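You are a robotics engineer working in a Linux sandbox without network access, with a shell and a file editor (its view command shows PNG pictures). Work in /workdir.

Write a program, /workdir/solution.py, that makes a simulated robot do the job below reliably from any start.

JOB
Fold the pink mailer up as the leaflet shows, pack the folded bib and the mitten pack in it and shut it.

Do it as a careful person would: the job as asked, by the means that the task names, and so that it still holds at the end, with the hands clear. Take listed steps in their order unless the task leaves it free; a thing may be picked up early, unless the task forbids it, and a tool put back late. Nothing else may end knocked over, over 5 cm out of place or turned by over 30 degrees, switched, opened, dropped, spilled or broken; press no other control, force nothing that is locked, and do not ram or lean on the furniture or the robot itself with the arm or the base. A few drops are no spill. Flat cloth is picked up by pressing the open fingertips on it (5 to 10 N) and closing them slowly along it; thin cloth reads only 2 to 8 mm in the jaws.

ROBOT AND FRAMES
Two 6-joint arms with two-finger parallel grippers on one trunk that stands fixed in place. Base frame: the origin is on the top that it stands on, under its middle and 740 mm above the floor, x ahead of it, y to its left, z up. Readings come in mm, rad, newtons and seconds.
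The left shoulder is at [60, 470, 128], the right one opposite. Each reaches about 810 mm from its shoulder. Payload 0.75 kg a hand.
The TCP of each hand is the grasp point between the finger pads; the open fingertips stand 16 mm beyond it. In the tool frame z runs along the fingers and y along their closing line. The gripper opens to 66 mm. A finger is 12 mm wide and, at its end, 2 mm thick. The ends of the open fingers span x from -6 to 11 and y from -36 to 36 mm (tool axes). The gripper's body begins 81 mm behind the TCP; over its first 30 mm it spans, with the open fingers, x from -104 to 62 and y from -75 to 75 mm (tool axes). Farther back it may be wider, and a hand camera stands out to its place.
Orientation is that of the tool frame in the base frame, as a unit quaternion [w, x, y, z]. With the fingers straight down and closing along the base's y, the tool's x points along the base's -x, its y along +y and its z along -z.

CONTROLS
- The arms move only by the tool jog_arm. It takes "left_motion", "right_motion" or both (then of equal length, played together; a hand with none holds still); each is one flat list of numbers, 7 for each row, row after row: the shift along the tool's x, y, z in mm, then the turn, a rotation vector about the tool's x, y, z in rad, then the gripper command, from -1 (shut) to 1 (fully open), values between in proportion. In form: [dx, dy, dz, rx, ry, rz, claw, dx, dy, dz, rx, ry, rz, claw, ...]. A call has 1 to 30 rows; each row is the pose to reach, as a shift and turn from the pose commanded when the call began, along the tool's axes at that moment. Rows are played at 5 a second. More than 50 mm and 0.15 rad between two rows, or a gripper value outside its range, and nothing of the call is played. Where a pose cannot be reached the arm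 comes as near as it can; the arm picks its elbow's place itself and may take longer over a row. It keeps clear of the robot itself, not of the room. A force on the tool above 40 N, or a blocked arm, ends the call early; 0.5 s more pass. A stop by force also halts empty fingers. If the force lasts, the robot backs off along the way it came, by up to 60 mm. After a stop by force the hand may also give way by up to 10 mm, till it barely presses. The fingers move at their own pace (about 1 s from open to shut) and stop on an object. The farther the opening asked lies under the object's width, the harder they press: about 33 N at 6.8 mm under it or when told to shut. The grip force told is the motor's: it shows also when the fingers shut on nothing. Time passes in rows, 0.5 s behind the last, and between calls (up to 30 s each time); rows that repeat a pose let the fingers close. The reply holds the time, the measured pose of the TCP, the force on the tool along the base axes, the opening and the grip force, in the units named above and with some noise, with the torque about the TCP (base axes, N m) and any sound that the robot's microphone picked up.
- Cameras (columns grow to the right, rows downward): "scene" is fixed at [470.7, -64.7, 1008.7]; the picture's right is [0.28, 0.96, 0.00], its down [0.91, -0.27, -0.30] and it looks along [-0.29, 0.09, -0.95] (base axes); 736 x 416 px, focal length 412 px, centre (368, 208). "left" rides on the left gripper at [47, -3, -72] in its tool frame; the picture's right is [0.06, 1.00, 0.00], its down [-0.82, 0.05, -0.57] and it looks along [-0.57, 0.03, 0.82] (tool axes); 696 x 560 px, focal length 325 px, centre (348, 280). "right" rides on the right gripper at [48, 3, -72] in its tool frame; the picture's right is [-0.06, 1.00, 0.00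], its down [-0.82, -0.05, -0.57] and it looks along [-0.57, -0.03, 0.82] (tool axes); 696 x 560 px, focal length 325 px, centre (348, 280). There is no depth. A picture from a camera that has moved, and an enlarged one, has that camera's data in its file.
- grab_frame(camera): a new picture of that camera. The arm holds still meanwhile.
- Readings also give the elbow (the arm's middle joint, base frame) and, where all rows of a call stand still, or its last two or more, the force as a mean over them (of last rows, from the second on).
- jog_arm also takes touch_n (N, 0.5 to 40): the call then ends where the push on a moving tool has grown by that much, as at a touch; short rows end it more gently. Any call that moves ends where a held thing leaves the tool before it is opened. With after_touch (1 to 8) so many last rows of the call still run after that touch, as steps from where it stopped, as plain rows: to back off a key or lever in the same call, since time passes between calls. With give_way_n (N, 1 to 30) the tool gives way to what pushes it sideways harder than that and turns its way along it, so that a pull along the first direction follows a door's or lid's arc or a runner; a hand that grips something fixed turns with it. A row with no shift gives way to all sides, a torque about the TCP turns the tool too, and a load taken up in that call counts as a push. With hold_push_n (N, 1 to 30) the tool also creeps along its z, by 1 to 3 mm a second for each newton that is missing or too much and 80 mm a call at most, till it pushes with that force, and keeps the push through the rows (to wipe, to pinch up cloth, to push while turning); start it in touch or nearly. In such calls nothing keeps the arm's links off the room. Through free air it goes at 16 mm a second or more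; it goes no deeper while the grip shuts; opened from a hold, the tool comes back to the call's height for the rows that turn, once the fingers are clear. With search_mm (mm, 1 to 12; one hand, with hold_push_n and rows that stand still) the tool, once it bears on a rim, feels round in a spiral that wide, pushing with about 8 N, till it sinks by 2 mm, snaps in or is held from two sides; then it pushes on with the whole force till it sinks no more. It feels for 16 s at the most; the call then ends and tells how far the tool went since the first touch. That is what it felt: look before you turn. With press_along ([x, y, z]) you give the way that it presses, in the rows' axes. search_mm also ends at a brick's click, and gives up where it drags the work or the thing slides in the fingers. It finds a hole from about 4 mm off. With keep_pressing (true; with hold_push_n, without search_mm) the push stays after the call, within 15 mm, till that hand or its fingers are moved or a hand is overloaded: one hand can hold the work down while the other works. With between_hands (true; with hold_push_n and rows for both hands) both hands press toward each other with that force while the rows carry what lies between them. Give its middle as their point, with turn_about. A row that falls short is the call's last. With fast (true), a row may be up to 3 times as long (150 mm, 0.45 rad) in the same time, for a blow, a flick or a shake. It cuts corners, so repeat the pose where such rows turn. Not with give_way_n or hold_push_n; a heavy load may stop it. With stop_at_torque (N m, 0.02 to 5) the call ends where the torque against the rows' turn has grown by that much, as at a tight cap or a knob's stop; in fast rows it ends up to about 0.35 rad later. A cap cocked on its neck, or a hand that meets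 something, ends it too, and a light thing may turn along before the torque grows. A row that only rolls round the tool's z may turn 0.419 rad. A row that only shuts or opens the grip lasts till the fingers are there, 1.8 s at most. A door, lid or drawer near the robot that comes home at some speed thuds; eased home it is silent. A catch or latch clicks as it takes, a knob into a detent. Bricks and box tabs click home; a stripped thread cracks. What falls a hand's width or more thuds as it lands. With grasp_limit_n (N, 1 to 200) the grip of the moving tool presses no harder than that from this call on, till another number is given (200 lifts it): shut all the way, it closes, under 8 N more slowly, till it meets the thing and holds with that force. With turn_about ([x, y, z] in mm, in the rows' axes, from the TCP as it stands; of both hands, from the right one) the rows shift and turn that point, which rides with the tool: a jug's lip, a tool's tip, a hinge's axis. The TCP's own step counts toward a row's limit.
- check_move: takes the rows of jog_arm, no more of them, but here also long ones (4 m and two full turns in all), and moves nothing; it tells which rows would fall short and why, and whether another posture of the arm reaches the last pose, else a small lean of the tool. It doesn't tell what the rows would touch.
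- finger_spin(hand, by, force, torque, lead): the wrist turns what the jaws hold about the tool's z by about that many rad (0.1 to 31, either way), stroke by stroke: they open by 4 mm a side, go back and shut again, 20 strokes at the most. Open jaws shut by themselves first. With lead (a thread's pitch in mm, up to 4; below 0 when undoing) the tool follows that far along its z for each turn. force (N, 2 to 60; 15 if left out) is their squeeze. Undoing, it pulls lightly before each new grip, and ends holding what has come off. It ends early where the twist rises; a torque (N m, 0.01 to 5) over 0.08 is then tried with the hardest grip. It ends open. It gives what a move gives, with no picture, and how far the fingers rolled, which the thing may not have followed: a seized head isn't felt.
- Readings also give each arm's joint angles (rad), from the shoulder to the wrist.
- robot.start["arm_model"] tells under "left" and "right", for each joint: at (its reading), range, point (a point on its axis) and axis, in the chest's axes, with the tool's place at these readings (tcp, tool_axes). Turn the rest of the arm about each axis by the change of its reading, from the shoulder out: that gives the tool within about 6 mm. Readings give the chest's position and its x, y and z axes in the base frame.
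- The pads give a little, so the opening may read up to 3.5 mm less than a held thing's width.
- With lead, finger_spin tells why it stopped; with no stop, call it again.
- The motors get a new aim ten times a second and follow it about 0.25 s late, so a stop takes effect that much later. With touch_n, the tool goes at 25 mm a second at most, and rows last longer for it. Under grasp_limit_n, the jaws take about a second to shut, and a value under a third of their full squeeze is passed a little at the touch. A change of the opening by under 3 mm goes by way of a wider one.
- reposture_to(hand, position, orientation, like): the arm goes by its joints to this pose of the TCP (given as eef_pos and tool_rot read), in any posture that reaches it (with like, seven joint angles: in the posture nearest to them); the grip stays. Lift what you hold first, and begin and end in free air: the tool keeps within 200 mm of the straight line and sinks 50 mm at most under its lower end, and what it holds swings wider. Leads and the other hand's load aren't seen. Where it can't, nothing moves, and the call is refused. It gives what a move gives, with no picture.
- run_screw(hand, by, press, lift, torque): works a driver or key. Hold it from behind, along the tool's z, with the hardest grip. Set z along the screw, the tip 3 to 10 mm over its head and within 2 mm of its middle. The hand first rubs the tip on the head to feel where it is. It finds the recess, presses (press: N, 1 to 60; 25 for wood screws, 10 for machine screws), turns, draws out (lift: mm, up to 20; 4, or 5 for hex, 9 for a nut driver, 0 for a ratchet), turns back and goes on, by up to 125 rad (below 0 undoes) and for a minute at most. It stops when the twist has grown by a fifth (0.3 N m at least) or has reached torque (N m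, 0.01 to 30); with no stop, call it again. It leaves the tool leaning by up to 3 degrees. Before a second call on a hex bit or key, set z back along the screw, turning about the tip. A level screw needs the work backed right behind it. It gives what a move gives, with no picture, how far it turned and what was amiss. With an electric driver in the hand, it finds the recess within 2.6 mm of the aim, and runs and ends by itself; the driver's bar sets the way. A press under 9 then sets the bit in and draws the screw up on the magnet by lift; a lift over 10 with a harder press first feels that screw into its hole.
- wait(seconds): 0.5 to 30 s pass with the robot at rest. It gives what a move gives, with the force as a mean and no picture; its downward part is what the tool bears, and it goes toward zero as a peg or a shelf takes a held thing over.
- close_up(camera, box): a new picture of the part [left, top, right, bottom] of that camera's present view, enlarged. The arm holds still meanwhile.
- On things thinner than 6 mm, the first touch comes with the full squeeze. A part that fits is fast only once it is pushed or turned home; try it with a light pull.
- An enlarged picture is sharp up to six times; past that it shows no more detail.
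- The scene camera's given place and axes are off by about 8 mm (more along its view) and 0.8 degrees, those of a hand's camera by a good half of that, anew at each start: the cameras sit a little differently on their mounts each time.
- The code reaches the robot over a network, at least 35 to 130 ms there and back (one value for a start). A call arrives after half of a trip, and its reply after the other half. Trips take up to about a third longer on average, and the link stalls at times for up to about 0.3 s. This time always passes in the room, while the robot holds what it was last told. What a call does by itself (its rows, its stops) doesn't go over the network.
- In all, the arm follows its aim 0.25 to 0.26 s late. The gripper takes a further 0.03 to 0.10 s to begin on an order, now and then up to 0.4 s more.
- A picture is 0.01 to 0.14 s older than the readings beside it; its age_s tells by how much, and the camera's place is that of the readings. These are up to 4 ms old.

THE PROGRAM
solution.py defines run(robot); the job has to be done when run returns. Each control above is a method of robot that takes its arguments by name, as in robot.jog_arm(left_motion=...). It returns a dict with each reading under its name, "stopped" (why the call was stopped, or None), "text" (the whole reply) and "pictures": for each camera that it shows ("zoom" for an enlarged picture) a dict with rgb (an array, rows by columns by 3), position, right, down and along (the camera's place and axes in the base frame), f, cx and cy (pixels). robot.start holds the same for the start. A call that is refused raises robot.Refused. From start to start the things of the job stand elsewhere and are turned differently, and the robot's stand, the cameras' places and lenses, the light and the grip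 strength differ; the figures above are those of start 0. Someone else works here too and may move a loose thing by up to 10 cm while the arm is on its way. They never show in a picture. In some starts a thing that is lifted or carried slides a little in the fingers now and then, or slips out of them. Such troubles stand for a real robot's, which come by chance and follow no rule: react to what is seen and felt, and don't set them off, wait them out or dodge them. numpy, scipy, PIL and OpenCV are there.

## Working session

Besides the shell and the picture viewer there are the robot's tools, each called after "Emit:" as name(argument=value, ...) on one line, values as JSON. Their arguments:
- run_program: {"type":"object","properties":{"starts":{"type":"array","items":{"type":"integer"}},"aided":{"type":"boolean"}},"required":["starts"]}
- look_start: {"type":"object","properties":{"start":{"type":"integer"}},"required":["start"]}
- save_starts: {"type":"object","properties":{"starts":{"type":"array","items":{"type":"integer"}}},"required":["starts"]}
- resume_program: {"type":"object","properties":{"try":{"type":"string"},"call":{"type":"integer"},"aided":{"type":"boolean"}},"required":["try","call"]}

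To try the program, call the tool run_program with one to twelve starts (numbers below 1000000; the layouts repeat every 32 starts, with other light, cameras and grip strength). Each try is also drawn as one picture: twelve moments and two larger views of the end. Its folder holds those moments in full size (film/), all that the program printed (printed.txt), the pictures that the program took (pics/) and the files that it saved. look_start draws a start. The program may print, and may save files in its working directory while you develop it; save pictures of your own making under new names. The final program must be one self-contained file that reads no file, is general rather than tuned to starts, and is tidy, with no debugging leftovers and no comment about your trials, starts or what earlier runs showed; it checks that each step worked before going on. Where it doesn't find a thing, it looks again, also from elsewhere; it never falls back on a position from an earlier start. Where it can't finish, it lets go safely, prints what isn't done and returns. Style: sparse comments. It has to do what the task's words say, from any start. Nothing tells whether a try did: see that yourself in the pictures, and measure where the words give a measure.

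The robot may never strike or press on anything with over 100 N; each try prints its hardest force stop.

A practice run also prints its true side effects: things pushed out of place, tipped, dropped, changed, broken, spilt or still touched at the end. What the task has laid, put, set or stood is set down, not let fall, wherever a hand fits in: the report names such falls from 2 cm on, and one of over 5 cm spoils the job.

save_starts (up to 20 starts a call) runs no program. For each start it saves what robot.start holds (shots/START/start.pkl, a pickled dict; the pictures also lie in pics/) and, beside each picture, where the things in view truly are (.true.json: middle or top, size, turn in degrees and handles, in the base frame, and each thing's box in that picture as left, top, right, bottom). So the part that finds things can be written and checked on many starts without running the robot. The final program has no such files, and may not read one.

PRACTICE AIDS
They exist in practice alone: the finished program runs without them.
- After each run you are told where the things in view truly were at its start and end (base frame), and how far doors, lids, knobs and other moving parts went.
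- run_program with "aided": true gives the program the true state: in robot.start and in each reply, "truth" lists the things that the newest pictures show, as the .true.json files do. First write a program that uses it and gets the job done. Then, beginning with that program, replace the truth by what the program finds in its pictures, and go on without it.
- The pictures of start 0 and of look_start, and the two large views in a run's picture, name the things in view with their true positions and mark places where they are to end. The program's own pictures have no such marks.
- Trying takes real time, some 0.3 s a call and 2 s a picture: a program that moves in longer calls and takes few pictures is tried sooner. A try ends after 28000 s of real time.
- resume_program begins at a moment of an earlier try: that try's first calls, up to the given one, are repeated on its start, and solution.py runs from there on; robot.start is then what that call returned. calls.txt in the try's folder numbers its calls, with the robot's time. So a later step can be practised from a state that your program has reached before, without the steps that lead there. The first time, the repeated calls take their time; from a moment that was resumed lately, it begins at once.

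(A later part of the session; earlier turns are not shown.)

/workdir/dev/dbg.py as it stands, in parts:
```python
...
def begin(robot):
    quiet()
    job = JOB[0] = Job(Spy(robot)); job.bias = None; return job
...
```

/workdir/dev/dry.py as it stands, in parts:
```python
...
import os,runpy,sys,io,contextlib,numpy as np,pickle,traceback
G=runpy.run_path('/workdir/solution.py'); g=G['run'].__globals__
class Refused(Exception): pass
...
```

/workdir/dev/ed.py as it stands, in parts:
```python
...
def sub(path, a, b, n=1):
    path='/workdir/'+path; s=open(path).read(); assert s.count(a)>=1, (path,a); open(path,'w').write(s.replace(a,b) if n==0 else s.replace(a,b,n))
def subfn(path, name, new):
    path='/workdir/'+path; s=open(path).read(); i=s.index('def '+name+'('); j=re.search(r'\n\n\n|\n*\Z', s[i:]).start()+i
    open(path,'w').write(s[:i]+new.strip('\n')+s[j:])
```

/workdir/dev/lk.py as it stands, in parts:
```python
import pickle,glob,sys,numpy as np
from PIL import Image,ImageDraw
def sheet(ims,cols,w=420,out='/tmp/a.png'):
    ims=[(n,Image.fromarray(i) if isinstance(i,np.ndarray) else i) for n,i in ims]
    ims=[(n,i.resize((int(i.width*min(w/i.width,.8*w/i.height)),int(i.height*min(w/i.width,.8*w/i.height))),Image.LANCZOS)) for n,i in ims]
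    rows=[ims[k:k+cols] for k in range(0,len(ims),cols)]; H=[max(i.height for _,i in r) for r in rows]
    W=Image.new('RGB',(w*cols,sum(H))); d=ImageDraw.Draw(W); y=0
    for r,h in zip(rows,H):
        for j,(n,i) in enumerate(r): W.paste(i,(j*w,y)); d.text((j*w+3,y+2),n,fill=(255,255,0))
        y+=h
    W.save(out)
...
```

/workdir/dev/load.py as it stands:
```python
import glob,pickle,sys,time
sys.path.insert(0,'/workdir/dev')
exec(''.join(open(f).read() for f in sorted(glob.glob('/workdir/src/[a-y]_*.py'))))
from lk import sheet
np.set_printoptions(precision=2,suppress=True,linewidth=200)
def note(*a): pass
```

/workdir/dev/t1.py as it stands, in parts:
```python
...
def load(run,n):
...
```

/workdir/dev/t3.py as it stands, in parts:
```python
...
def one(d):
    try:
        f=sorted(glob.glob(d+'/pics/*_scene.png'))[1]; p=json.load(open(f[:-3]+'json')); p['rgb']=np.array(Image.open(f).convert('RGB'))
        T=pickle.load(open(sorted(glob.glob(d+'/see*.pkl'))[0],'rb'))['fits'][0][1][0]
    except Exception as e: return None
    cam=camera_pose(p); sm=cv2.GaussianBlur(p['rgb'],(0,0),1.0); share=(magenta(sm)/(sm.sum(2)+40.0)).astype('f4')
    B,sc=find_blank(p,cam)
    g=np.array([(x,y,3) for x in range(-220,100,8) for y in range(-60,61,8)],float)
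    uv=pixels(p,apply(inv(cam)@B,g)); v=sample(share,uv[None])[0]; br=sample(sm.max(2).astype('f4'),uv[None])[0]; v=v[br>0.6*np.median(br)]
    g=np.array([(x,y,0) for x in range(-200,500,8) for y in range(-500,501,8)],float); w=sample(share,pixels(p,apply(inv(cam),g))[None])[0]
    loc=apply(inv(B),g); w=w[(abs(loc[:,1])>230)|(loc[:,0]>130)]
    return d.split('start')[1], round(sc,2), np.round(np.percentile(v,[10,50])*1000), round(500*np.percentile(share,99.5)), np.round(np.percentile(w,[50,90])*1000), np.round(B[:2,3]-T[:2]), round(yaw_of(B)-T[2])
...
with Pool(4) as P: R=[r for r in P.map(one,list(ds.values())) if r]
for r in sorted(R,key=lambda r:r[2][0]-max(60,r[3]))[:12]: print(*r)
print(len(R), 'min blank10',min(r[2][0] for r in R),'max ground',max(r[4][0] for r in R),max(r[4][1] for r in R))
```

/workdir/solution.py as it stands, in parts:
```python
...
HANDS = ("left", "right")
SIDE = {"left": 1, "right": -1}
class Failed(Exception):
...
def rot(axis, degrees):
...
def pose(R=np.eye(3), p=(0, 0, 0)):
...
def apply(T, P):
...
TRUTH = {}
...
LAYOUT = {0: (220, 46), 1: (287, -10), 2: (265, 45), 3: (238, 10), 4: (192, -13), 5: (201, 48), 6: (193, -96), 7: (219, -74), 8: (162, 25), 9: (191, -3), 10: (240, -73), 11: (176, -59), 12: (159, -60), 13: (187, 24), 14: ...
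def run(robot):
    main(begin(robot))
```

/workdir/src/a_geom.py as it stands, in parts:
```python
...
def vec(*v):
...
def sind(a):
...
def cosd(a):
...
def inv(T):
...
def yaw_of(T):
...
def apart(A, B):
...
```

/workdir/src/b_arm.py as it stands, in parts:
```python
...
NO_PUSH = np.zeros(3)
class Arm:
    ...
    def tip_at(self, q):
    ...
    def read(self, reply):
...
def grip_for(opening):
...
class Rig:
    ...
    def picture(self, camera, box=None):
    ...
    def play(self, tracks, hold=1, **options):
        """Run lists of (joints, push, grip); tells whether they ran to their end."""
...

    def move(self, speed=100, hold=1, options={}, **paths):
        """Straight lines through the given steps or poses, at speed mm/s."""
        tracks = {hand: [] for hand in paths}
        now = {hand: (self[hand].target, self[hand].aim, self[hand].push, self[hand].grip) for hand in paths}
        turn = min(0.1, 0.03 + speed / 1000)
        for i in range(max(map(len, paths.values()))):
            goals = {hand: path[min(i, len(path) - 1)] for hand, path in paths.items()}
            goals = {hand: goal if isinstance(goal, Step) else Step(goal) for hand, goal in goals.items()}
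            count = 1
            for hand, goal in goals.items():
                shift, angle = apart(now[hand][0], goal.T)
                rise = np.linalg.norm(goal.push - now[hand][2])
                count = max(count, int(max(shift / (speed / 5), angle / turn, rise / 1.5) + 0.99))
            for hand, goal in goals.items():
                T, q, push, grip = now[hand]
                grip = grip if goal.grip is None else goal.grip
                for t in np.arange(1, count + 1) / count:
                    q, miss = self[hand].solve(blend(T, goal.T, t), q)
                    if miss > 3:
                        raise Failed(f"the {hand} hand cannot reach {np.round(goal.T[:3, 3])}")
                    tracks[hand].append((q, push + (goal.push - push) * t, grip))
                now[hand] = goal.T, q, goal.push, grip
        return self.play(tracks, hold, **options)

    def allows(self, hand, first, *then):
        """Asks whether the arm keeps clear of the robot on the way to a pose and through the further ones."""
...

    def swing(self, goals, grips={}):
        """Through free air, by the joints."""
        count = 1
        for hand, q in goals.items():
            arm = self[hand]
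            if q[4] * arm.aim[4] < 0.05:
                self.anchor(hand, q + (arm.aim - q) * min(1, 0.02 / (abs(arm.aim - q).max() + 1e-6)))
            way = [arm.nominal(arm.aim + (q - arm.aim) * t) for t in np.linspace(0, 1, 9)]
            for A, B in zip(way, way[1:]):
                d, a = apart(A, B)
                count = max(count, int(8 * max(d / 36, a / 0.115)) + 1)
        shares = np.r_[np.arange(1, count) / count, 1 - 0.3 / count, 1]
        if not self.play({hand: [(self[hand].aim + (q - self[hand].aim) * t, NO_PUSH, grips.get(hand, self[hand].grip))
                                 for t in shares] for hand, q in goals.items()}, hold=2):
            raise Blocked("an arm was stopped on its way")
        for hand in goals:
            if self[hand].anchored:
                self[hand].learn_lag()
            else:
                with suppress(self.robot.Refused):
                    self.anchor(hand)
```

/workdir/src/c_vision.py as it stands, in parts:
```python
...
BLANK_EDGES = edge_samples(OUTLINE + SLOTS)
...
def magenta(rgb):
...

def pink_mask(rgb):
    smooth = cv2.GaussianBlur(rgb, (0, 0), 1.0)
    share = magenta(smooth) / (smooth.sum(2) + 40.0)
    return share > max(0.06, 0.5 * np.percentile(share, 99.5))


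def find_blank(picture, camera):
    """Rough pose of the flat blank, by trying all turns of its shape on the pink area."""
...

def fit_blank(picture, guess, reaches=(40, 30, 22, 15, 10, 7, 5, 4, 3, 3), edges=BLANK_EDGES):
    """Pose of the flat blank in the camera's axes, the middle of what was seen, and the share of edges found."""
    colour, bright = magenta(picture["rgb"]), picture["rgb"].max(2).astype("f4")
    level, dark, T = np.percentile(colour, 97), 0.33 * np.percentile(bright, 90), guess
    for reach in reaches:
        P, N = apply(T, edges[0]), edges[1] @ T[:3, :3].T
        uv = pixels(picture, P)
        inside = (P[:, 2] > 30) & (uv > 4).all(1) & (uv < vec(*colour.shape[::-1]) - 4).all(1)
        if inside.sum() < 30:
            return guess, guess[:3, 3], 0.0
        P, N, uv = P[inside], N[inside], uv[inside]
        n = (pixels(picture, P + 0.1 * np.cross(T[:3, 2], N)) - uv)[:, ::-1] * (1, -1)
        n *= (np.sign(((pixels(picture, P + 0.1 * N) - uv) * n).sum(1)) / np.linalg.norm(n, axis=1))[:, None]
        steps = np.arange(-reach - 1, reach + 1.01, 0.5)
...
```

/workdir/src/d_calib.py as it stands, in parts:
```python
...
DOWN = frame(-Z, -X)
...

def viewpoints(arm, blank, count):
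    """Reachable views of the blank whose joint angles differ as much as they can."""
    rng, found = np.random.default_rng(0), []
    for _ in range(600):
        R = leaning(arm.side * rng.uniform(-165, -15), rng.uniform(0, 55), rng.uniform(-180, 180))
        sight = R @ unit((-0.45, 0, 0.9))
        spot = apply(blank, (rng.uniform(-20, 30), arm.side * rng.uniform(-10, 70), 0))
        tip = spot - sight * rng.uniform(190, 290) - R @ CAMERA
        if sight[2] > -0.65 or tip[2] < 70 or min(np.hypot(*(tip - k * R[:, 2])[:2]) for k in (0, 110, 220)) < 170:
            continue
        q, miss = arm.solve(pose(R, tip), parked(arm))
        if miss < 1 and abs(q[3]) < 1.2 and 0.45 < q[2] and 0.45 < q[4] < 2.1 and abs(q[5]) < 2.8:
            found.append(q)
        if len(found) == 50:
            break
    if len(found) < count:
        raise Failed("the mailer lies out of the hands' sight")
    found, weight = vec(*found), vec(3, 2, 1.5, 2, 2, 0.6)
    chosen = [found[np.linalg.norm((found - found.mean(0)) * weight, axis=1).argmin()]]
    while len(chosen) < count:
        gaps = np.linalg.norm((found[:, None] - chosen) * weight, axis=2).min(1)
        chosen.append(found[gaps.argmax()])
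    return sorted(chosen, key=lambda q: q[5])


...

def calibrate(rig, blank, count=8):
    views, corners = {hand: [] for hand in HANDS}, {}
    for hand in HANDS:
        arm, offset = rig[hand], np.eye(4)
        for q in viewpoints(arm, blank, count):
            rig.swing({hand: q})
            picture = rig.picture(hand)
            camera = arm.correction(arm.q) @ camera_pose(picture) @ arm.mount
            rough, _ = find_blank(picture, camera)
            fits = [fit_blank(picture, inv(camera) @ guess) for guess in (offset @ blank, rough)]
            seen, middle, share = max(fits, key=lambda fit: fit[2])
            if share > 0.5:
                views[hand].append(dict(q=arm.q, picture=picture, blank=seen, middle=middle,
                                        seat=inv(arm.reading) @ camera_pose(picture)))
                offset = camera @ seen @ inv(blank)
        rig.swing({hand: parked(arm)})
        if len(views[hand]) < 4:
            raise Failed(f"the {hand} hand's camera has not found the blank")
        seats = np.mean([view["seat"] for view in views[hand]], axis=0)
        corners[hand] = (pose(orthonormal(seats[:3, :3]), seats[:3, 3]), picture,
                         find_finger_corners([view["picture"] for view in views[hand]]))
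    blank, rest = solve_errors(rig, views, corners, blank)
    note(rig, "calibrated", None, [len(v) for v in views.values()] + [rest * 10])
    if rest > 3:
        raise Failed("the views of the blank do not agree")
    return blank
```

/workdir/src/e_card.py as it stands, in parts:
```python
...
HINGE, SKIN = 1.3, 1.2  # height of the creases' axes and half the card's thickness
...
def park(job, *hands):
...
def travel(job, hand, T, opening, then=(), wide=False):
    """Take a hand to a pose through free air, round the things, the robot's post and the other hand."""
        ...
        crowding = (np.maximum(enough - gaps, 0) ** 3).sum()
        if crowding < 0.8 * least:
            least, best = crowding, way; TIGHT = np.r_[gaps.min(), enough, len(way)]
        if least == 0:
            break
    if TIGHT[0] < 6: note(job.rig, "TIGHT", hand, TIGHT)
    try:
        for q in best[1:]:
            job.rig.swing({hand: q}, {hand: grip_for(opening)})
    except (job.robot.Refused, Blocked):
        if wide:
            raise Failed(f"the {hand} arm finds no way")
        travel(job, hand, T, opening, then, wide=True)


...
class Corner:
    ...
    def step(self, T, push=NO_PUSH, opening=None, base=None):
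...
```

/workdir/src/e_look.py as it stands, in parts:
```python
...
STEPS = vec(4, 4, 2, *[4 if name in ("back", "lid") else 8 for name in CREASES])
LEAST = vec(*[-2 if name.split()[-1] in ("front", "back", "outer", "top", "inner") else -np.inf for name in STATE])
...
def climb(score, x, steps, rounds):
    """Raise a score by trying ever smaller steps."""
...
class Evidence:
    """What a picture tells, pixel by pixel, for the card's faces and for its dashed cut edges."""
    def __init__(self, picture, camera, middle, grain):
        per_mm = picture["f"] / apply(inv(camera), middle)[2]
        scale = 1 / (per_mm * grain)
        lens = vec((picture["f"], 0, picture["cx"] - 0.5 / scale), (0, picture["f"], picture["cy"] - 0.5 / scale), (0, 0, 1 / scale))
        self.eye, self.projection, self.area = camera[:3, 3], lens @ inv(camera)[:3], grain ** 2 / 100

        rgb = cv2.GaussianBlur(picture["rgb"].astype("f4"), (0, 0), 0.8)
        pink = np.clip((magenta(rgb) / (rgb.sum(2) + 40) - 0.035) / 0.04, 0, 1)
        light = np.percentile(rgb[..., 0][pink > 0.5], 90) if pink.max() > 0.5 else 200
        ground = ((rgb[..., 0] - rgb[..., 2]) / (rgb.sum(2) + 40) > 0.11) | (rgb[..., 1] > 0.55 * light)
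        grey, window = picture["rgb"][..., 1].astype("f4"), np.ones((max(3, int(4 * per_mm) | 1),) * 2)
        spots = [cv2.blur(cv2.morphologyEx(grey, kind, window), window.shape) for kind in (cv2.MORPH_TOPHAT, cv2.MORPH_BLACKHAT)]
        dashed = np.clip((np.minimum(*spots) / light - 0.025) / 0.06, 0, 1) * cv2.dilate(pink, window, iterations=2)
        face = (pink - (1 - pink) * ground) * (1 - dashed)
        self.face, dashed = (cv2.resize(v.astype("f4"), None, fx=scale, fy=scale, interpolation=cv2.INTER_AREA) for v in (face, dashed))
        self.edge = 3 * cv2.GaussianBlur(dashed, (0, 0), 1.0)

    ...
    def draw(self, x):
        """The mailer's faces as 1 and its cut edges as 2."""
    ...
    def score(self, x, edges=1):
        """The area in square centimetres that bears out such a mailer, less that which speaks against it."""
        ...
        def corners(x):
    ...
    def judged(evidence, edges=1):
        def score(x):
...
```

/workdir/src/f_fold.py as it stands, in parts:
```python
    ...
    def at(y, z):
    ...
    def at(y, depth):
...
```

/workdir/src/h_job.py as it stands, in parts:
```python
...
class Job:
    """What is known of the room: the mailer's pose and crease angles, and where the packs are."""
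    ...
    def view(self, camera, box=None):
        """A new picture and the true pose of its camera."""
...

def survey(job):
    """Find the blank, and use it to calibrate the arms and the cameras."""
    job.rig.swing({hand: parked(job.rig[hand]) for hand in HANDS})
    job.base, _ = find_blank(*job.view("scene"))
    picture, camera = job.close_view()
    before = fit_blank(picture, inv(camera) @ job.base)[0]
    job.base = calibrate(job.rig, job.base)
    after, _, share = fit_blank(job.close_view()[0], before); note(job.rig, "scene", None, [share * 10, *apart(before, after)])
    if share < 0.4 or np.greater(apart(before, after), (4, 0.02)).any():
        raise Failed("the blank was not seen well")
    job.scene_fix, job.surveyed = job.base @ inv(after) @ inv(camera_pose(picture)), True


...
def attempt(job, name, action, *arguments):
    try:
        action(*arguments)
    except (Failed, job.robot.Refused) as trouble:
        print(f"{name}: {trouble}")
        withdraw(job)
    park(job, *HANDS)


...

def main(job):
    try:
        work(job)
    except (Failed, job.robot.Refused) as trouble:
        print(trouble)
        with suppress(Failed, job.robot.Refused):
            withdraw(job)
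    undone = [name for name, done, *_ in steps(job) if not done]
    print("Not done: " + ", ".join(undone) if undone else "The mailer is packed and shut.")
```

```bash
cd /workdir && nproc && cat > dev/t4.py <<'E'
exec(open('/workdir/dev/load.py').read())
rows=[]
for d in sorted(glob.glob('/workdir/runs/06[06]_*'))+sorted(glob.glob('/workdir/runs/058_*')):
    fs=sorted(glob.glob(d+'/see*.pkl'))
    if len(fs)<20: continue
    out=[]
    for f in fs:
        D=pickle.load(open(f,'rb')); (p,cam,g,doubts,held),(x,ag)=D['fits'][-1]
        e=Evidence(p,cam,(*g[:2],30),1.0); c=cv2.erode((e.draw(x)==1).astype('u1'),np.ones((5,5)))>0
        rgb=cv2.resize(p['rgb'],c.shape[::-1],interpolation=cv2.INTER_AREA).astype('f4'); sh=magenta(rgb)/(rgb.sum(2)+40); m=c&(rgb[...,0]>0.75*np.percentile(rgb[...,0][c],90))
        out.append((np.percentile(sh[m],25)*1000,np.mean(rgb[...,0][m]>250)*100,p['f']<400,*np.median(rgb[m],0)))
    out=np.array(out); s=out[out[:,2]==0]; h=out[out[:,2]==1]
    rows.append((s[:,0].min(),d[-3:],'scene',s[s[:,0].argmin()].round()[[0,1,3,4,5]],'hand',h[h[:,0].argmin()].round()[[0,1,3,4,5]] if len(h) else ''))
for r in sorted(rows,key=lambda r:r[0]): print(*r[1:])
E
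python3 dev/t4.py
```

```text
2
t64 scene [ -3.   5. 189. 134. 131.] hand [  2.   0. 149. 108. 112.]
t92 scene [ 76.   0. 206. 162. 163.] hand [  2.   1. 152. 103.  96.]
t83 scene [ 88.   0. 200. 151. 151.] hand [ 73.   0. 121.  85.  86.]
102 scene [ 90.  36. 247. 182. 178.] hand [  2.   5. 178. 129. 118.]
t38 scene [ 91.   0. 212. 164. 171.] hand [ 98.  58. 251. 186. 189.]
t61 scene [ 99.   0. 190. 142. 146.] hand [ 68.  92. 254. 207. 212.]
110 scene [ 99.   0. 189. 135. 132.] hand [ 48.   2. 139.  94.  90.]
101 scene [100.   0. 211. 152. 149.] hand [ 48.   4. 159. 106.  97.]
t42 scene [100.   0. 194. 149. 159.] hand [109.   8. 245. 181. 191.]
t63 scene [101.   0. 225. 164. 166.] hand [120.   0.  95.  59.  55.]
t58 scene [102.   0. 208. 157. 164.] hand [104.   0. 215. 163. 175.]
t86 scene [103.   0. 178. 128. 128.] hand [109.   0. 210. 145. 139.]
t73 scene [103.   0. 182. 132. 133.] hand [119.   0. 131.  89.  87.]
t45 scene [103.   0. 206. 157. 168.] hand [ 79.  85. 255. 204. 214.]
126 scene [104.   0. 202. 145. 145.] hand [ 41.   0. 139. 101. 102.]
t50 scene [104.   0. 189. 139. 144.] hand [119.   0. 200. 141. 146.]
t52 scene [105.   0. 188. 135. 137.] hand [107.  72. 254. 178. 177.]
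106 scene [105.   0. 183. 135. 142.] hand [112.   0. 143.  97.  98.]
114 scene [106.   0. 220. 161. 165.] hand [ 75.   0. 153. 111. 113.]
t40 scene [106.   0. 134.  93.  93.] hand [107.   0. 221. 162. 167.]
103 scene [107.   0. 158. 112. 111.] hand [ 51.   4. 147.  99.  98.]
t67 scene [109.  25. 245. 178. 183.] hand [  2.   0. 154. 113. 115.]
t53 scene [110.   0. 179. 128. 131.] hand [113.   0. 229. 155. 147.]
111 scene [110.   0. 187. 137. 143.] hand [ 39.   0. 132.  94.  96.]
113 scene [112.   0. 178. 131. 139.] hand [ 47.   0. 121.  83.  84.]
t76 scene [113.   0. 203. 149. 159.] hand [  4.   0. 148. 104. 110.]
117 scene [113.   0. 197. 139. 141.] hand [116.   1. 139.  92.  91.]
t89 scene [114.   0. 201. 151. 167.] hand [ 54.   0. 135.  95. 105.]
t91 scene [115.   0. 194. 133. 132.] hand [ 25.   0. 126.  87.  90.]
t66 scene [117.   0. 194. 136. 140.] hand [129.   0. 208. 138. 136.]
t55 scene [117.   0. 185. 134. 144.] hand [119.   0. 203. 149. 163.]
100 scene [118.   0. 207. 153. 167.] hand [ 58.   0. 149. 108. 114.]
t33 scene [119.   0. 160. 117. 128.] hand [122.   0. 206. 149. 162.]
t75 scene [123.   0. 205. 143. 150.] hand [ 19.   0. 148. 101. 105.]
```

```bash
cd /workdir && cat > /tmp/e.py <<'E'
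import sys; sys.path.insert(0,'dev')
from ed import *
subfn('src/c_vision.py','pink_mask','''def pinkness(rgb):
    """The share of magenta, with an allowance where the red is overexposed."""
    return magenta(rgb) / (rgb.sum(2) + 40.0) + 0.03 * ((rgb[..., 0] > 247) & (rgb[..., 1] < 230))


def pink_mask(rgb):
    share = pinkness(cv2.GaussianBlur(rgb, (0, 0), 1.0))
    return share > np.clip(0.5 * np.percentile(share, 99.5), 0.055, 0.08)
''')
sub('src/e_look.py','np.clip((magenta(rgb) / (rgb.sum(2) + 40) - 0.035) / 0.04, 0, 1)','np.clip((pinkness(rgb) - 0.035) / 0.04, 0, 1)')
E
python3 /tmp/e.py; grep -n "pink_mask" src/*.py; sed -i 's/share=(magenta(sm)\/(sm.sum(2)+40.0))/share=(pinkness(sm))/; s/Pool(4)/Pool(2)/; s/key=lambda r:r\[2\]\[0\]-max(60,r\[3\])/key=lambda r:r[1]/' dev/t3.py; python3 dev/t3.py; cat dev/c5.py
```

```text
src/c_vision.py:68:def pink_mask(rgb):
src/c_vision.py:79:    pink = sample(pink_mask(picture["rgb"]).astype("f4"), uv)
92 0.68 [74. 78.] 43 [-44. -34.] [  5. -14.] 0
17 0.75 [106. 109.] 57 [-8.  4.] [11. -9.] 2
14 0.76 [ 95. 100.] 58 [-23. -12.] [-1. -3.] 0
15 0.76 [87. 91.] 48 [-29. -18.] [15. -1.] -1
55 0.76 [116. 120.] 89 [-1.  8.] [-2.  1.] -1
91 0.76 [115. 118.] 63 [ 1. 10.] [20.  6.] 0
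12 0.77 [112. 117.] 64 [-6.  1.] [26. 16.] 0
110 0.77 [ 98. 102.] 65 [-18.  -7.] [-7. 12.] 0
20 0.78 [106. 109.] 57 [-13.  -1.] [31.  7.] 0
67 0.79 [111. 119.] 69 [-5.  5.] [-4. -7.] -2
7 0.8 [105. 109.] 57 [-10.  -1.] [-6. -7.] 1
1 0.81 [ 91. 115.] 60 [-26. -15.] [6. 6.] -2
52 min blank10 74.0 max ground 9.0 20.0
exec(open('/workdir/dev/load.py').read())
for f in sorted(glob.glob('/workdir/runs/06[1-9]_*/calib.pkl')):
    d=pickle.load(open(f,'rb')); rig={}
    for h,v in d['arms'].items():
        a=Arm.__new__(Arm); vars(a).update(v); rig[h]=a
    for h in HANDS: d['corners'][h]=(*d['corners'][h][:2],find_finger_corners([v['picture'] for v in d['views'][h]]))
    blank,rest=solve_errors(rig,d['views'],d['corners'],d['blank']); print(f[14:26],round(rest,2),blank[:2,3])
    for h in HANDS:
        arm=rig[h]; o=[]
        for v in d['views'][h]:
            e=inv(v['blank']@inv(blank)@arm.correction(v['q'])@camera_pose(v['picture'])@arm.mount); o.append(f"{np.linalg.norm(apply(e,v['middle'])-v['middle']):.1f}/{np.degrees(np.linalg.norm(logm(e[:3,:3]))):.1f}")
        seat,p,seen=d['corners'][h]
        print('  ',h[0],' '.join(o),'|',' '.join(f'{x:.1f}' for x in np.linalg.norm(pixels(p,apply(inv(seat@arm.mount),FINGER_CORNERS))-seen,axis=1)))
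```

```bash
cd /workdir && cat > /tmp/e.py <<'E'
import sys; sys.path.insert(0,'dev')
from ed import *
sub('src/h_job.py','''def survey(job):''','''def locate_blank(job):
    for camera in ("scene", *HANDS):
        if camera in HANDS:
            travel(job, camera, pose(rot(Y, 30) @ DOWN, (210, 90 * SIDE[camera], 230)), 66)
        base, share = find_blank(*job.view(camera))
        park(job, *HANDS)
        if share > 0.4:
            return base
    raise Failed("the mailer was not found")


def survey(job):''')
sub('src/h_job.py','''    job.base, _ = find_blank(*job.view("scene"))
''','''    job.base = locate_blank(job)
''')
sub('src/h_job.py','calibrate(job.rig, job.base)','calibrate(job.rig, job.base, job.tries["find the mailer"] - 1)')
sub('src/d_calib.py','def viewpoints(arm, blank, count):','def viewpoints(arm, blank, seed, count=8):')
sub('src/d_calib.py','default_rng(0)','default_rng(seed)')
sub('src/d_calib.py','def calibrate(rig, blank, count=8):','def calibrate(rig, blank, seed):')
sub('src/d_calib.py','viewpoints(arm, blank, count):','viewpoints(arm, blank, seed):')
sub('src/c_vision.py','''def fit_blank(picture, guess, reaches=(40, 30, 22, 15, 10, 7, 5, 4, 3, 3), edges=BLANK_EDGES):''','''def fit_blank(picture, guess):''')
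sub('src/c_vision.py','''    for reach in reaches:
        P, N = apply(T, edges[0]), edges[1] @ T[:3, :3].T''','''    for reach in (40, 30, 22, 15, 10, 7, 5, 4, 3, 3):
        P, N = apply(T, BLANK_EDGES[0]), BLANK_EDGES[1] @ T[:3, :3].T''')
sub('src/b_arm.py','def move(self, speed=100, hold=1, options={}, **paths):','def move(self, speed, hold=1, **paths):')
sub('src/b_arm.py','''        return self.play(tracks, hold, **options)

    def allows''','''        return self.play(tracks, hold)

    def allows''')
sub('src/b_arm.py','def swing(self, goals, grips={}):','def swing(self, goals, grip=None):')
sub('src/b_arm.py','NO_PUSH, grips.get(hand, self[hand].grip))','NO_PUSH, self[hand].grip if grip is None else grip)')
sub('src/e_card.py','job.rig.swing({hand: q}, {hand: grip_for(opening)})','job.rig.swing({hand: q}, grip_for(opening))')
E
python3 /tmp/e.py; grep -n "fit_blank(\|\.move(.*options\|swing(" src/*.py
cat > dev/final.py <<'E'
import re,glob,ast
s=''.join(open(f).read() for f in sorted(glob.glob('/workdir/src/[a-y]_*.py')))
out=[]
for l in s.split('\n'):
    if re.match(r'\s*(note\(|if TIGHT)',l): continue
    l=re.sub(r'; (note|looked|begun)\(.*$','',l); l=re.sub(r'; TIGHT = .*$','',l)
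    out.append(l)
s='\n'.join(out).replace('def main(job):\n','def run(robot):\n    job = Job(robot)\n')
head='''"""Fold the pink mailer, pack the bib and the mitten pack in it and shut it.

The flat blank first serves to calibrate both arms and the cameras. From then on a model of the card is fitted to the
pictures after each step, and the first step that it shows as not done is taken next. Units: mm, degrees, newtons.
"""
'''
open('/workdir/solution.py','w').write(head+s)
t=ast.parse(s)
names=[n.name for n in ast.walk(t) if isinstance(n,(ast.FunctionDef,ast.ClassDef))]+[x.id for n in t.body if isinstance(n,ast.Assign) for x in ast.walk(n) if isinstance(x,ast.Name) and isinstance(x.ctx,ast.Store)]
print('unused:',[n for n in names if len(re.findall(r'\b'+n+r'\b',s))<2])
print('leftover:',re.findall(r'\b(?:note|looked|begun|TIGHT|TRUTH|truth)\b',s), 'semicolons:',[l for l in out if '; ' in l and '"""' not in l and '#' not in l])
print(len(out),'lines; longest',max(map(len,out)), sum(len(l)>130 for l in out))
E
python3 dev/final.py; python3 -m pyflakes solution.py 2>&1 | head; awk 'length>130{print NR": "length}' solution.py | tr '\n' ' '
```

```text
src/b_arm.py:270:    def swing(self, goals, grip=None):
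src/c_vision.py:95:def fit_blank(picture, guess):
src/d_calib.py:70:            rig.swing({hand: q})
src/d_calib.py:74:            fits = [fit_blank(picture, inv(camera) @ guess) for guess in (offset @ blank, rough)]
src/d_calib.py:80:        rig.swing({hand: parked(arm)})
src/e_card.py:165:            job.rig.swing({hand: q}, grip_for(opening))
src/h_job.py:41:    job.rig.swing({hand: parked(job.rig[hand]) for hand in HANDS})
src/h_job.py:44:    before = fit_blank(picture, inv(camera) @ job.base)[0]
src/h_job.py:46:    after, _, share = fit_blank(job.close_view()[0], before); note(job.rig, "scene", None, [share * 10, *apart(before, after)])
unused: ['run', '__getitem__']
leftover: [] semicolons: []
1757 lines; longest 136 8
python3.13: No module named pyflakes
335: 132 791: 136 914: 133 941: 133 952: 136 1008: 131 1177: 131 1487: 131 
```

```bash
cd /workdir && awk 'length>126{print NR": "$0}' solution.py
```

```text
335:                     if all(np.less(apart(self[hand].tip, self[hand].tip_at(rest[hand][0][0])), (25, 0.1)).all() for hand in tracks):
393:         if not self.play({hand: [(self[hand].aim + (q - self[hand].aim) * t, NO_PUSH, self[hand].grip if grip is None else grip)
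791:         sinks = (0, min(50, 12 * abs(b - a).max() ** 2)) if a[4] * b[4] < 0.05 else (0,)  # the hand may sink while its wrist turns over
910:          "lid": (["lid", "flap"], [(0, 58), (20, 62), (35, 68), (50, 68), (62, 68), (62, 110), (75, 103), (80, 50), (90, 90)]),
914:                              [(0, 0, 0), (0, 0, 25), (20, 0, 0), (45, 0, 0), (48, 45, 10), (48, 54, 40), (48, 46, 64), (90, 86, 94)])
941:         lens = vec((picture["f"], 0, picture["cx"] - 0.5 / scale), (0, picture["f"], picture["cy"] - 0.5 / scale), (0, 0, 1 / scale))
949:         spots = [cv2.blur(cv2.morphologyEx(grey, kind, window), window.shape) for kind in (cv2.MORPH_TOPHAT, cv2.MORPH_BLACKHAT)]
952:         self.face, dashed = (cv2.resize(v.astype("f4"), None, fx=scale, fy=scale, interpolation=cv2.INTER_AREA) for v in (face, dashed))
1008:             return evidence.score(x, edges) - 0.6 * np.log1p(off / 1.7).sum() - 0.5 * held * off[:3].sum() - 99 * (x < LEAST).any()
1021:                 x, best = max((x, best), climb(judged(coarse), trial, np.diag(STEPS)[own + [0, 1, 2]], 2), key=lambda fit: fit[1])
1158:     sweep = [c.step(at(86.5 + 41 * cosd(a), 41 * sind(a) - 1), -vec(cosd(a), sind(a), 0) * a / 40) for a in range(15, 121, 15)]
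1177:         return c.step(at(89.5 + 108 * cosd(a), HINGE + 108 * sind(a), np.interp(a, (25, 90), (58, 25))), vec(0, -sind(a), cosd(a)))
1202:         start, *rise = [at(*way, finger=Y) for way in ((175, 46, 64), (127, 23, 64), (117, 32, 62), (104, 38, 48), (91, 37, 35))]
1487:     return (abs(apply(inv(job.base) @ pack, [(u, v, 0) for u in (length, -length) for v in (width, -width)])) < (50, 75, 99)).all()
1544:         return self.view("scene", np.clip([uv.min(0) - border, uv.max(0) + border], 0, self.scene["rgb"].shape[1::-1]).ravel())
```

```bash
cd /workdir && cat > /tmp/e.py <<'E'
import sys; sys.path.insert(0,'dev')
from ed import *
B='src/b_arm.py'
sub(B,'''                    if all(np.less(apart(self[hand].tip, self[hand].tip_at(rest[hand][0][0])), (25, 0.1)).all() for hand in tracks):
''','''                    gaps = [apart(self[hand].tip, self[hand].tip_at(rest[hand][0][0])) for hand in tracks]
                    if np.less(gaps, (25, 0.1)).all():
''')
sub(B,'''        if not self.play({hand: [(self[hand].aim + (q - self[hand].aim) * t, NO_PUSH, self[hand].grip if grip is None else grip)
                                 for t in shares] for hand, q in goals.items()}, hold=2):
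''','''        tracks = {hand: [(self[hand].aim + (q - self[hand].aim) * t, NO_PUSH, self[hand].grip if grip is None else grip)
                         for t in shares] for hand, q in goals.items()}
        if not self.play(tracks, hold=2):
''')
sub('src/e_card.py','''        sinks = (0, min(50, 12 * abs(b - a).max() ** 2)) if a[4] * b[4] < 0.05 else (0,)  # the hand may sink while its wrist turns over
''','''        # The hand may sink while its wrist turns over.
        sinks = (0, min(50, 12 * abs(b - a).max() ** 2)) if a[4] * b[4] < 0.05 else (0,)
''')
L='src/e_look.py'
sub(L,'''(50, 68), (62, 68), (62, 110),''','''(50, 68), (62, 68),
                                   (62, 110),''')
sub(L,'''(45, 0, 0), (48, 45, 10),''','''(45, 0, 0),
                              (48, 45, 10),''')
sub(L,'''        lens = vec((picture["f"], 0, picture["cx"] - 0.5 / scale), (0, picture["f"], picture["cy"] - 0.5 / scale), (0, 0, 1 / scale))
''','''        f, cx, cy = picture["f"], picture["cx"] - 0.5 / scale, picture["cy"] - 0.5 / scale
        lens = vec((f, 0, cx), (0, f, cy), (0, 0, 1 / scale))
''')
sub(L,'''window.shape) for kind in''','''window.shape)
                 for kind in''')
sub(L,'''interpolation=cv2.INTER_AREA) for v in''','''interpolation=cv2.INTER_AREA)
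                             for v in''')
sub(L,'''            return evidence.score(x, edges) - 0.6 * np.log1p(off / 1.7).sum() - 0.5 * held * off[:3].sum() - 99 * (x < LEAST).any()
''','''            doubt = 0.6 * np.log1p(off / 1.7).sum() + 0.5 * held * off[:3].sum() + 99 * (x < LEAST).any()
            return evidence.score(x, edges) - doubt
''')
sub(L,'''                x, best = max((x, best), climb(judged(coarse), trial, np.diag(STEPS)[own + [0, 1, 2]], 2), key=lambda fit: fit[1])
''','''                rival = climb(judged(coarse), trial, np.diag(STEPS)[own + [0, 1, 2]], 2)
                x, best = max((x, best), rival, key=lambda fit: fit[1])
''')
F='src/f_fold.py'
sub(F,'''* a / 40) for a in range(15, 121, 15)]''','''* a / 40)
             for a in range(15, 121, 15)]''')
sub(F,'''        return c.step(at(89.5 + 108 * cosd(a), HINGE + 108 * sind(a), np.interp(a, (25, 90), (58, 25))), vec(0, -sind(a), cosd(a)))
''','''        lean = np.interp(a, (25, 90), (58, 25))
        return c.step(at(89.5 + 108 * cosd(a), HINGE + 108 * sind(a), lean), vec(0, -sind(a), cosd(a)))
''')
sub(F,'''[at(*way, finger=Y) for way in ((175''','''[at(*way, finger=Y)
                        for way in ((175''')
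sub('src/g_pack.py','''    return (abs(apply(inv(job.base) @ pack, [(u, v, 0) for u in (length, -length) for v in (width, -width)])) < (50, 75, 99)).all()
''','''    corners = apply(inv(job.base) @ pack, [(u, v, 0) for u in (length, -length) for v in (width, -width)])
    return (abs(corners[:, :2]) < (50, 75)).all()
''')
H='src/h_job.py'
sub(H,'''        return self.view("scene", np.clip([uv.min(0) - border, uv.max(0) + border], 0, self.scene["rgb"].shape[1::-1]).ravel())
''','''        box = np.clip([uv.min(0) - border, uv.max(0) + border], 0, self.scene["rgb"].shape[1::-1])
        return self.view("scene", box.ravel())
''')
sub(H,'''    except (Failed, job.robot.Refused) as trouble:
        print(f"{name}: {trouble}")''','''    except (Failed, ValueError, job.robot.Refused) as trouble:
        print(f"{name}: {trouble}")''')
sub(H,'''    except (Failed, job.robot.Refused) as trouble:
        print(trouble)''','''    except (Failed, ValueError, job.robot.Refused) as trouble:
        print(trouble)''')
E
python3 /tmp/e.py; cat > dev/x6.py <<'E'
class Enough(BaseException): pass
_fb = find_blank; N = [0]
def find_blank(p, c):
    N[0] += 1; T, s = _fb(p, c)
    if N[0] <= 3: print('find', N[0], T[:2, 3], yaw_of(T), s * 10)
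    return T, s * (N[0] > 2)
def clear_table(job): raise Enough
def run(robot):
    try: main(begin(robot))
    except Enough: pass
E
dev/mk.sh dev/x6.py
```

```text
(no output)
```

Emit:
run_program(starts=[112], aided=true)

```text
start 112: the program ran to its end; ended at 118 s after 50 calls; force stops 0; side effects: none; picture: runs/067_start112/film.png
truly, at the start (base frame, mm): pink mailer middle [171.0, -91.0, 2.0], turned 75.0 degrees; folded bib middle [251.0, -381.0, 9.0], turned -85.0 degrees; mitten pack middle [306.0, 247.0, 9.0], turned -78.0 degrees; pink mailer right front ear middle [281.0, -8.0, 2.0], turned to -0.0 degrees (shut 90.0, open 0.0); pink mailer right outer wall middle [203.0, 25.0, 2.0], turned to -0.0 degrees (shut 90.0, open 0.0); pink mailer right wall top middle [212.0, 58.0, 2.0], turned to 0.0 degrees (shut 90.0, open 0.0); pink mailer front wall middle [254.0, -114.0, 2.0], turned to 0.0 degrees (shut 90.0, open 0.0); pink mailer right inner wall middle [221.0, 91.0, 2.0], turned to 0.0 degrees (shut 90.0, open 0.0); pink mailer back wall middle [89.0, -69.0, 2.0], turned to -0.0 degrees (shut 90.0, open 0.0); pink mailer left front ear middle [224.0, -218.0, 2.0], turned to -0.0 degrees (shut 90.0, open 0.0); pink mailer left outer wall middle [140.0, -207.0, 2.0], turned to -0.0 degrees (shut 90.0, open 0.0); pink mailer right lid wing middle [34.0, 50.0, 2.0], turned to 0.0 degrees (shut 90.0, open 0.0); pink mailer left wall top middle [131.0, -241.0, 2.0], turned to 0.0 degrees (shut 90.0, open 0.0); pink mailer left back ear middle [62.0, -174.0, 2.0], turned to 0.0 degrees (shut 90.0, open 0.0); pink mailer lid middle [8.0, -47.0, 2.0], turned to -0.0 degrees (shut 90.0, open 0.0); pink mailer left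 inner wall middle [122.0, -274.0, 2.0], turned to 0.0 degrees (shut 90.0, open 0.0)
truly, at the end (base frame, mm): pink mailer middle [171.0, -91.0, 2.0], turned 75.0 degrees; folded bib middle [251.0, -381.0, 9.0], turned -85.0 degrees; pink mailer inside top [168.0, -90.0, 3.0], turned 75.0 degrees; mitten pack middle [306.0, 247.0, 9.0], turned -78.0 degrees; pink mailer left front ear middle [224.0, -218.0, 2.0], turned to -0.0 degrees (shut 90.0, open 0.0); pink mailer left inner wall middle [122.0, -274.0, 2.0], turned to 0.0 degrees (shut 90.0, open 0.0); pink mailer left wall top middle [131.0, -241.0, 2.0], turned to 0.0 degrees (shut 90.0, open 0.0); pink mailer left outer wall middle [140.0, -207.0, 2.0], turned to -0.0 degrees (shut 90.0, open 0.0); pink mailer front wall middle [254.0, -114.0, 2.0], turned to 0.0 degrees (shut 90.0, open 0.0); pink mailer right inner wall middle [221.0, 91.0, 2.0], turned to 0.0 degrees (shut 90.0, open 0.0); pink mailer left back ear middle [62.0, -174.0, 2.0], turned to 0.0 degrees (shut 90.0, open 0.0); pink mailer right wall top middle [212.0, 58.0, 2.0], turned to 0.0 degrees (shut 90.0, open 0.0)
truly, parts that move: pink mailer right front ear turns from 90 (shut) to 0 (open) degrees: -0 at the start, -0 to -0 on the way, -0 at the end; pink mailer right outer wall turns from 90 (shut) to 0 (open) degrees: -0 at the start, -0 to -0 on the way, -0 at the end; pink mailer right wall top turns from 90 (shut) to 0 (open) degrees: 0 at the start, 0 to 0 on the way, 0 at the end; pink mailer front wall turns from 90 (shut) to 0 (open) degrees: 0 at the start, 0 to 0 on the way, 0 at the end; pink mailer right inner wall turns from 90 (shut) to 0 (open) degrees: 0 at the start, 0 to 0 on the way, 0 at the end; pink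 mailer back wall turns from 90 (shut) to 0 (open) degrees: -0 at the start, -0 to -0 on the way, -0 at the end; pink mailer left front ear turns from 90 (shut) to 0 (open) degrees: -0 at the start, -0 to -0 on the way, -0 at the end; pink mailer left outer wall turns from 90 (shut) to 0 (open) degrees: -0 at the start, -0 to -0 on the way, -0 at the end
```

```bash
cd /workdir && cat runs/067_start112/log.txt
```

```text
== find the mailer (1) call 0 t=0
find 1 [176. -88.] -14.999999999999998 8.0119505
find 2 [ 164. -108.] -14.999999999999998 5.543482
find 3 [176. -96.] -12.0 6.3064003
#46 calibrated 8.0,8.0,2.9 | fol:251,-381,9,-85,t0 mit:306,247,9,-78,t0 B171,-91,2 -15°
#47 scene 9.5,0.1,0.0 | 
#50 look x1 171,-90,-15 ag0.99  | 
== move the packs aside (1) call 50 t=118
```

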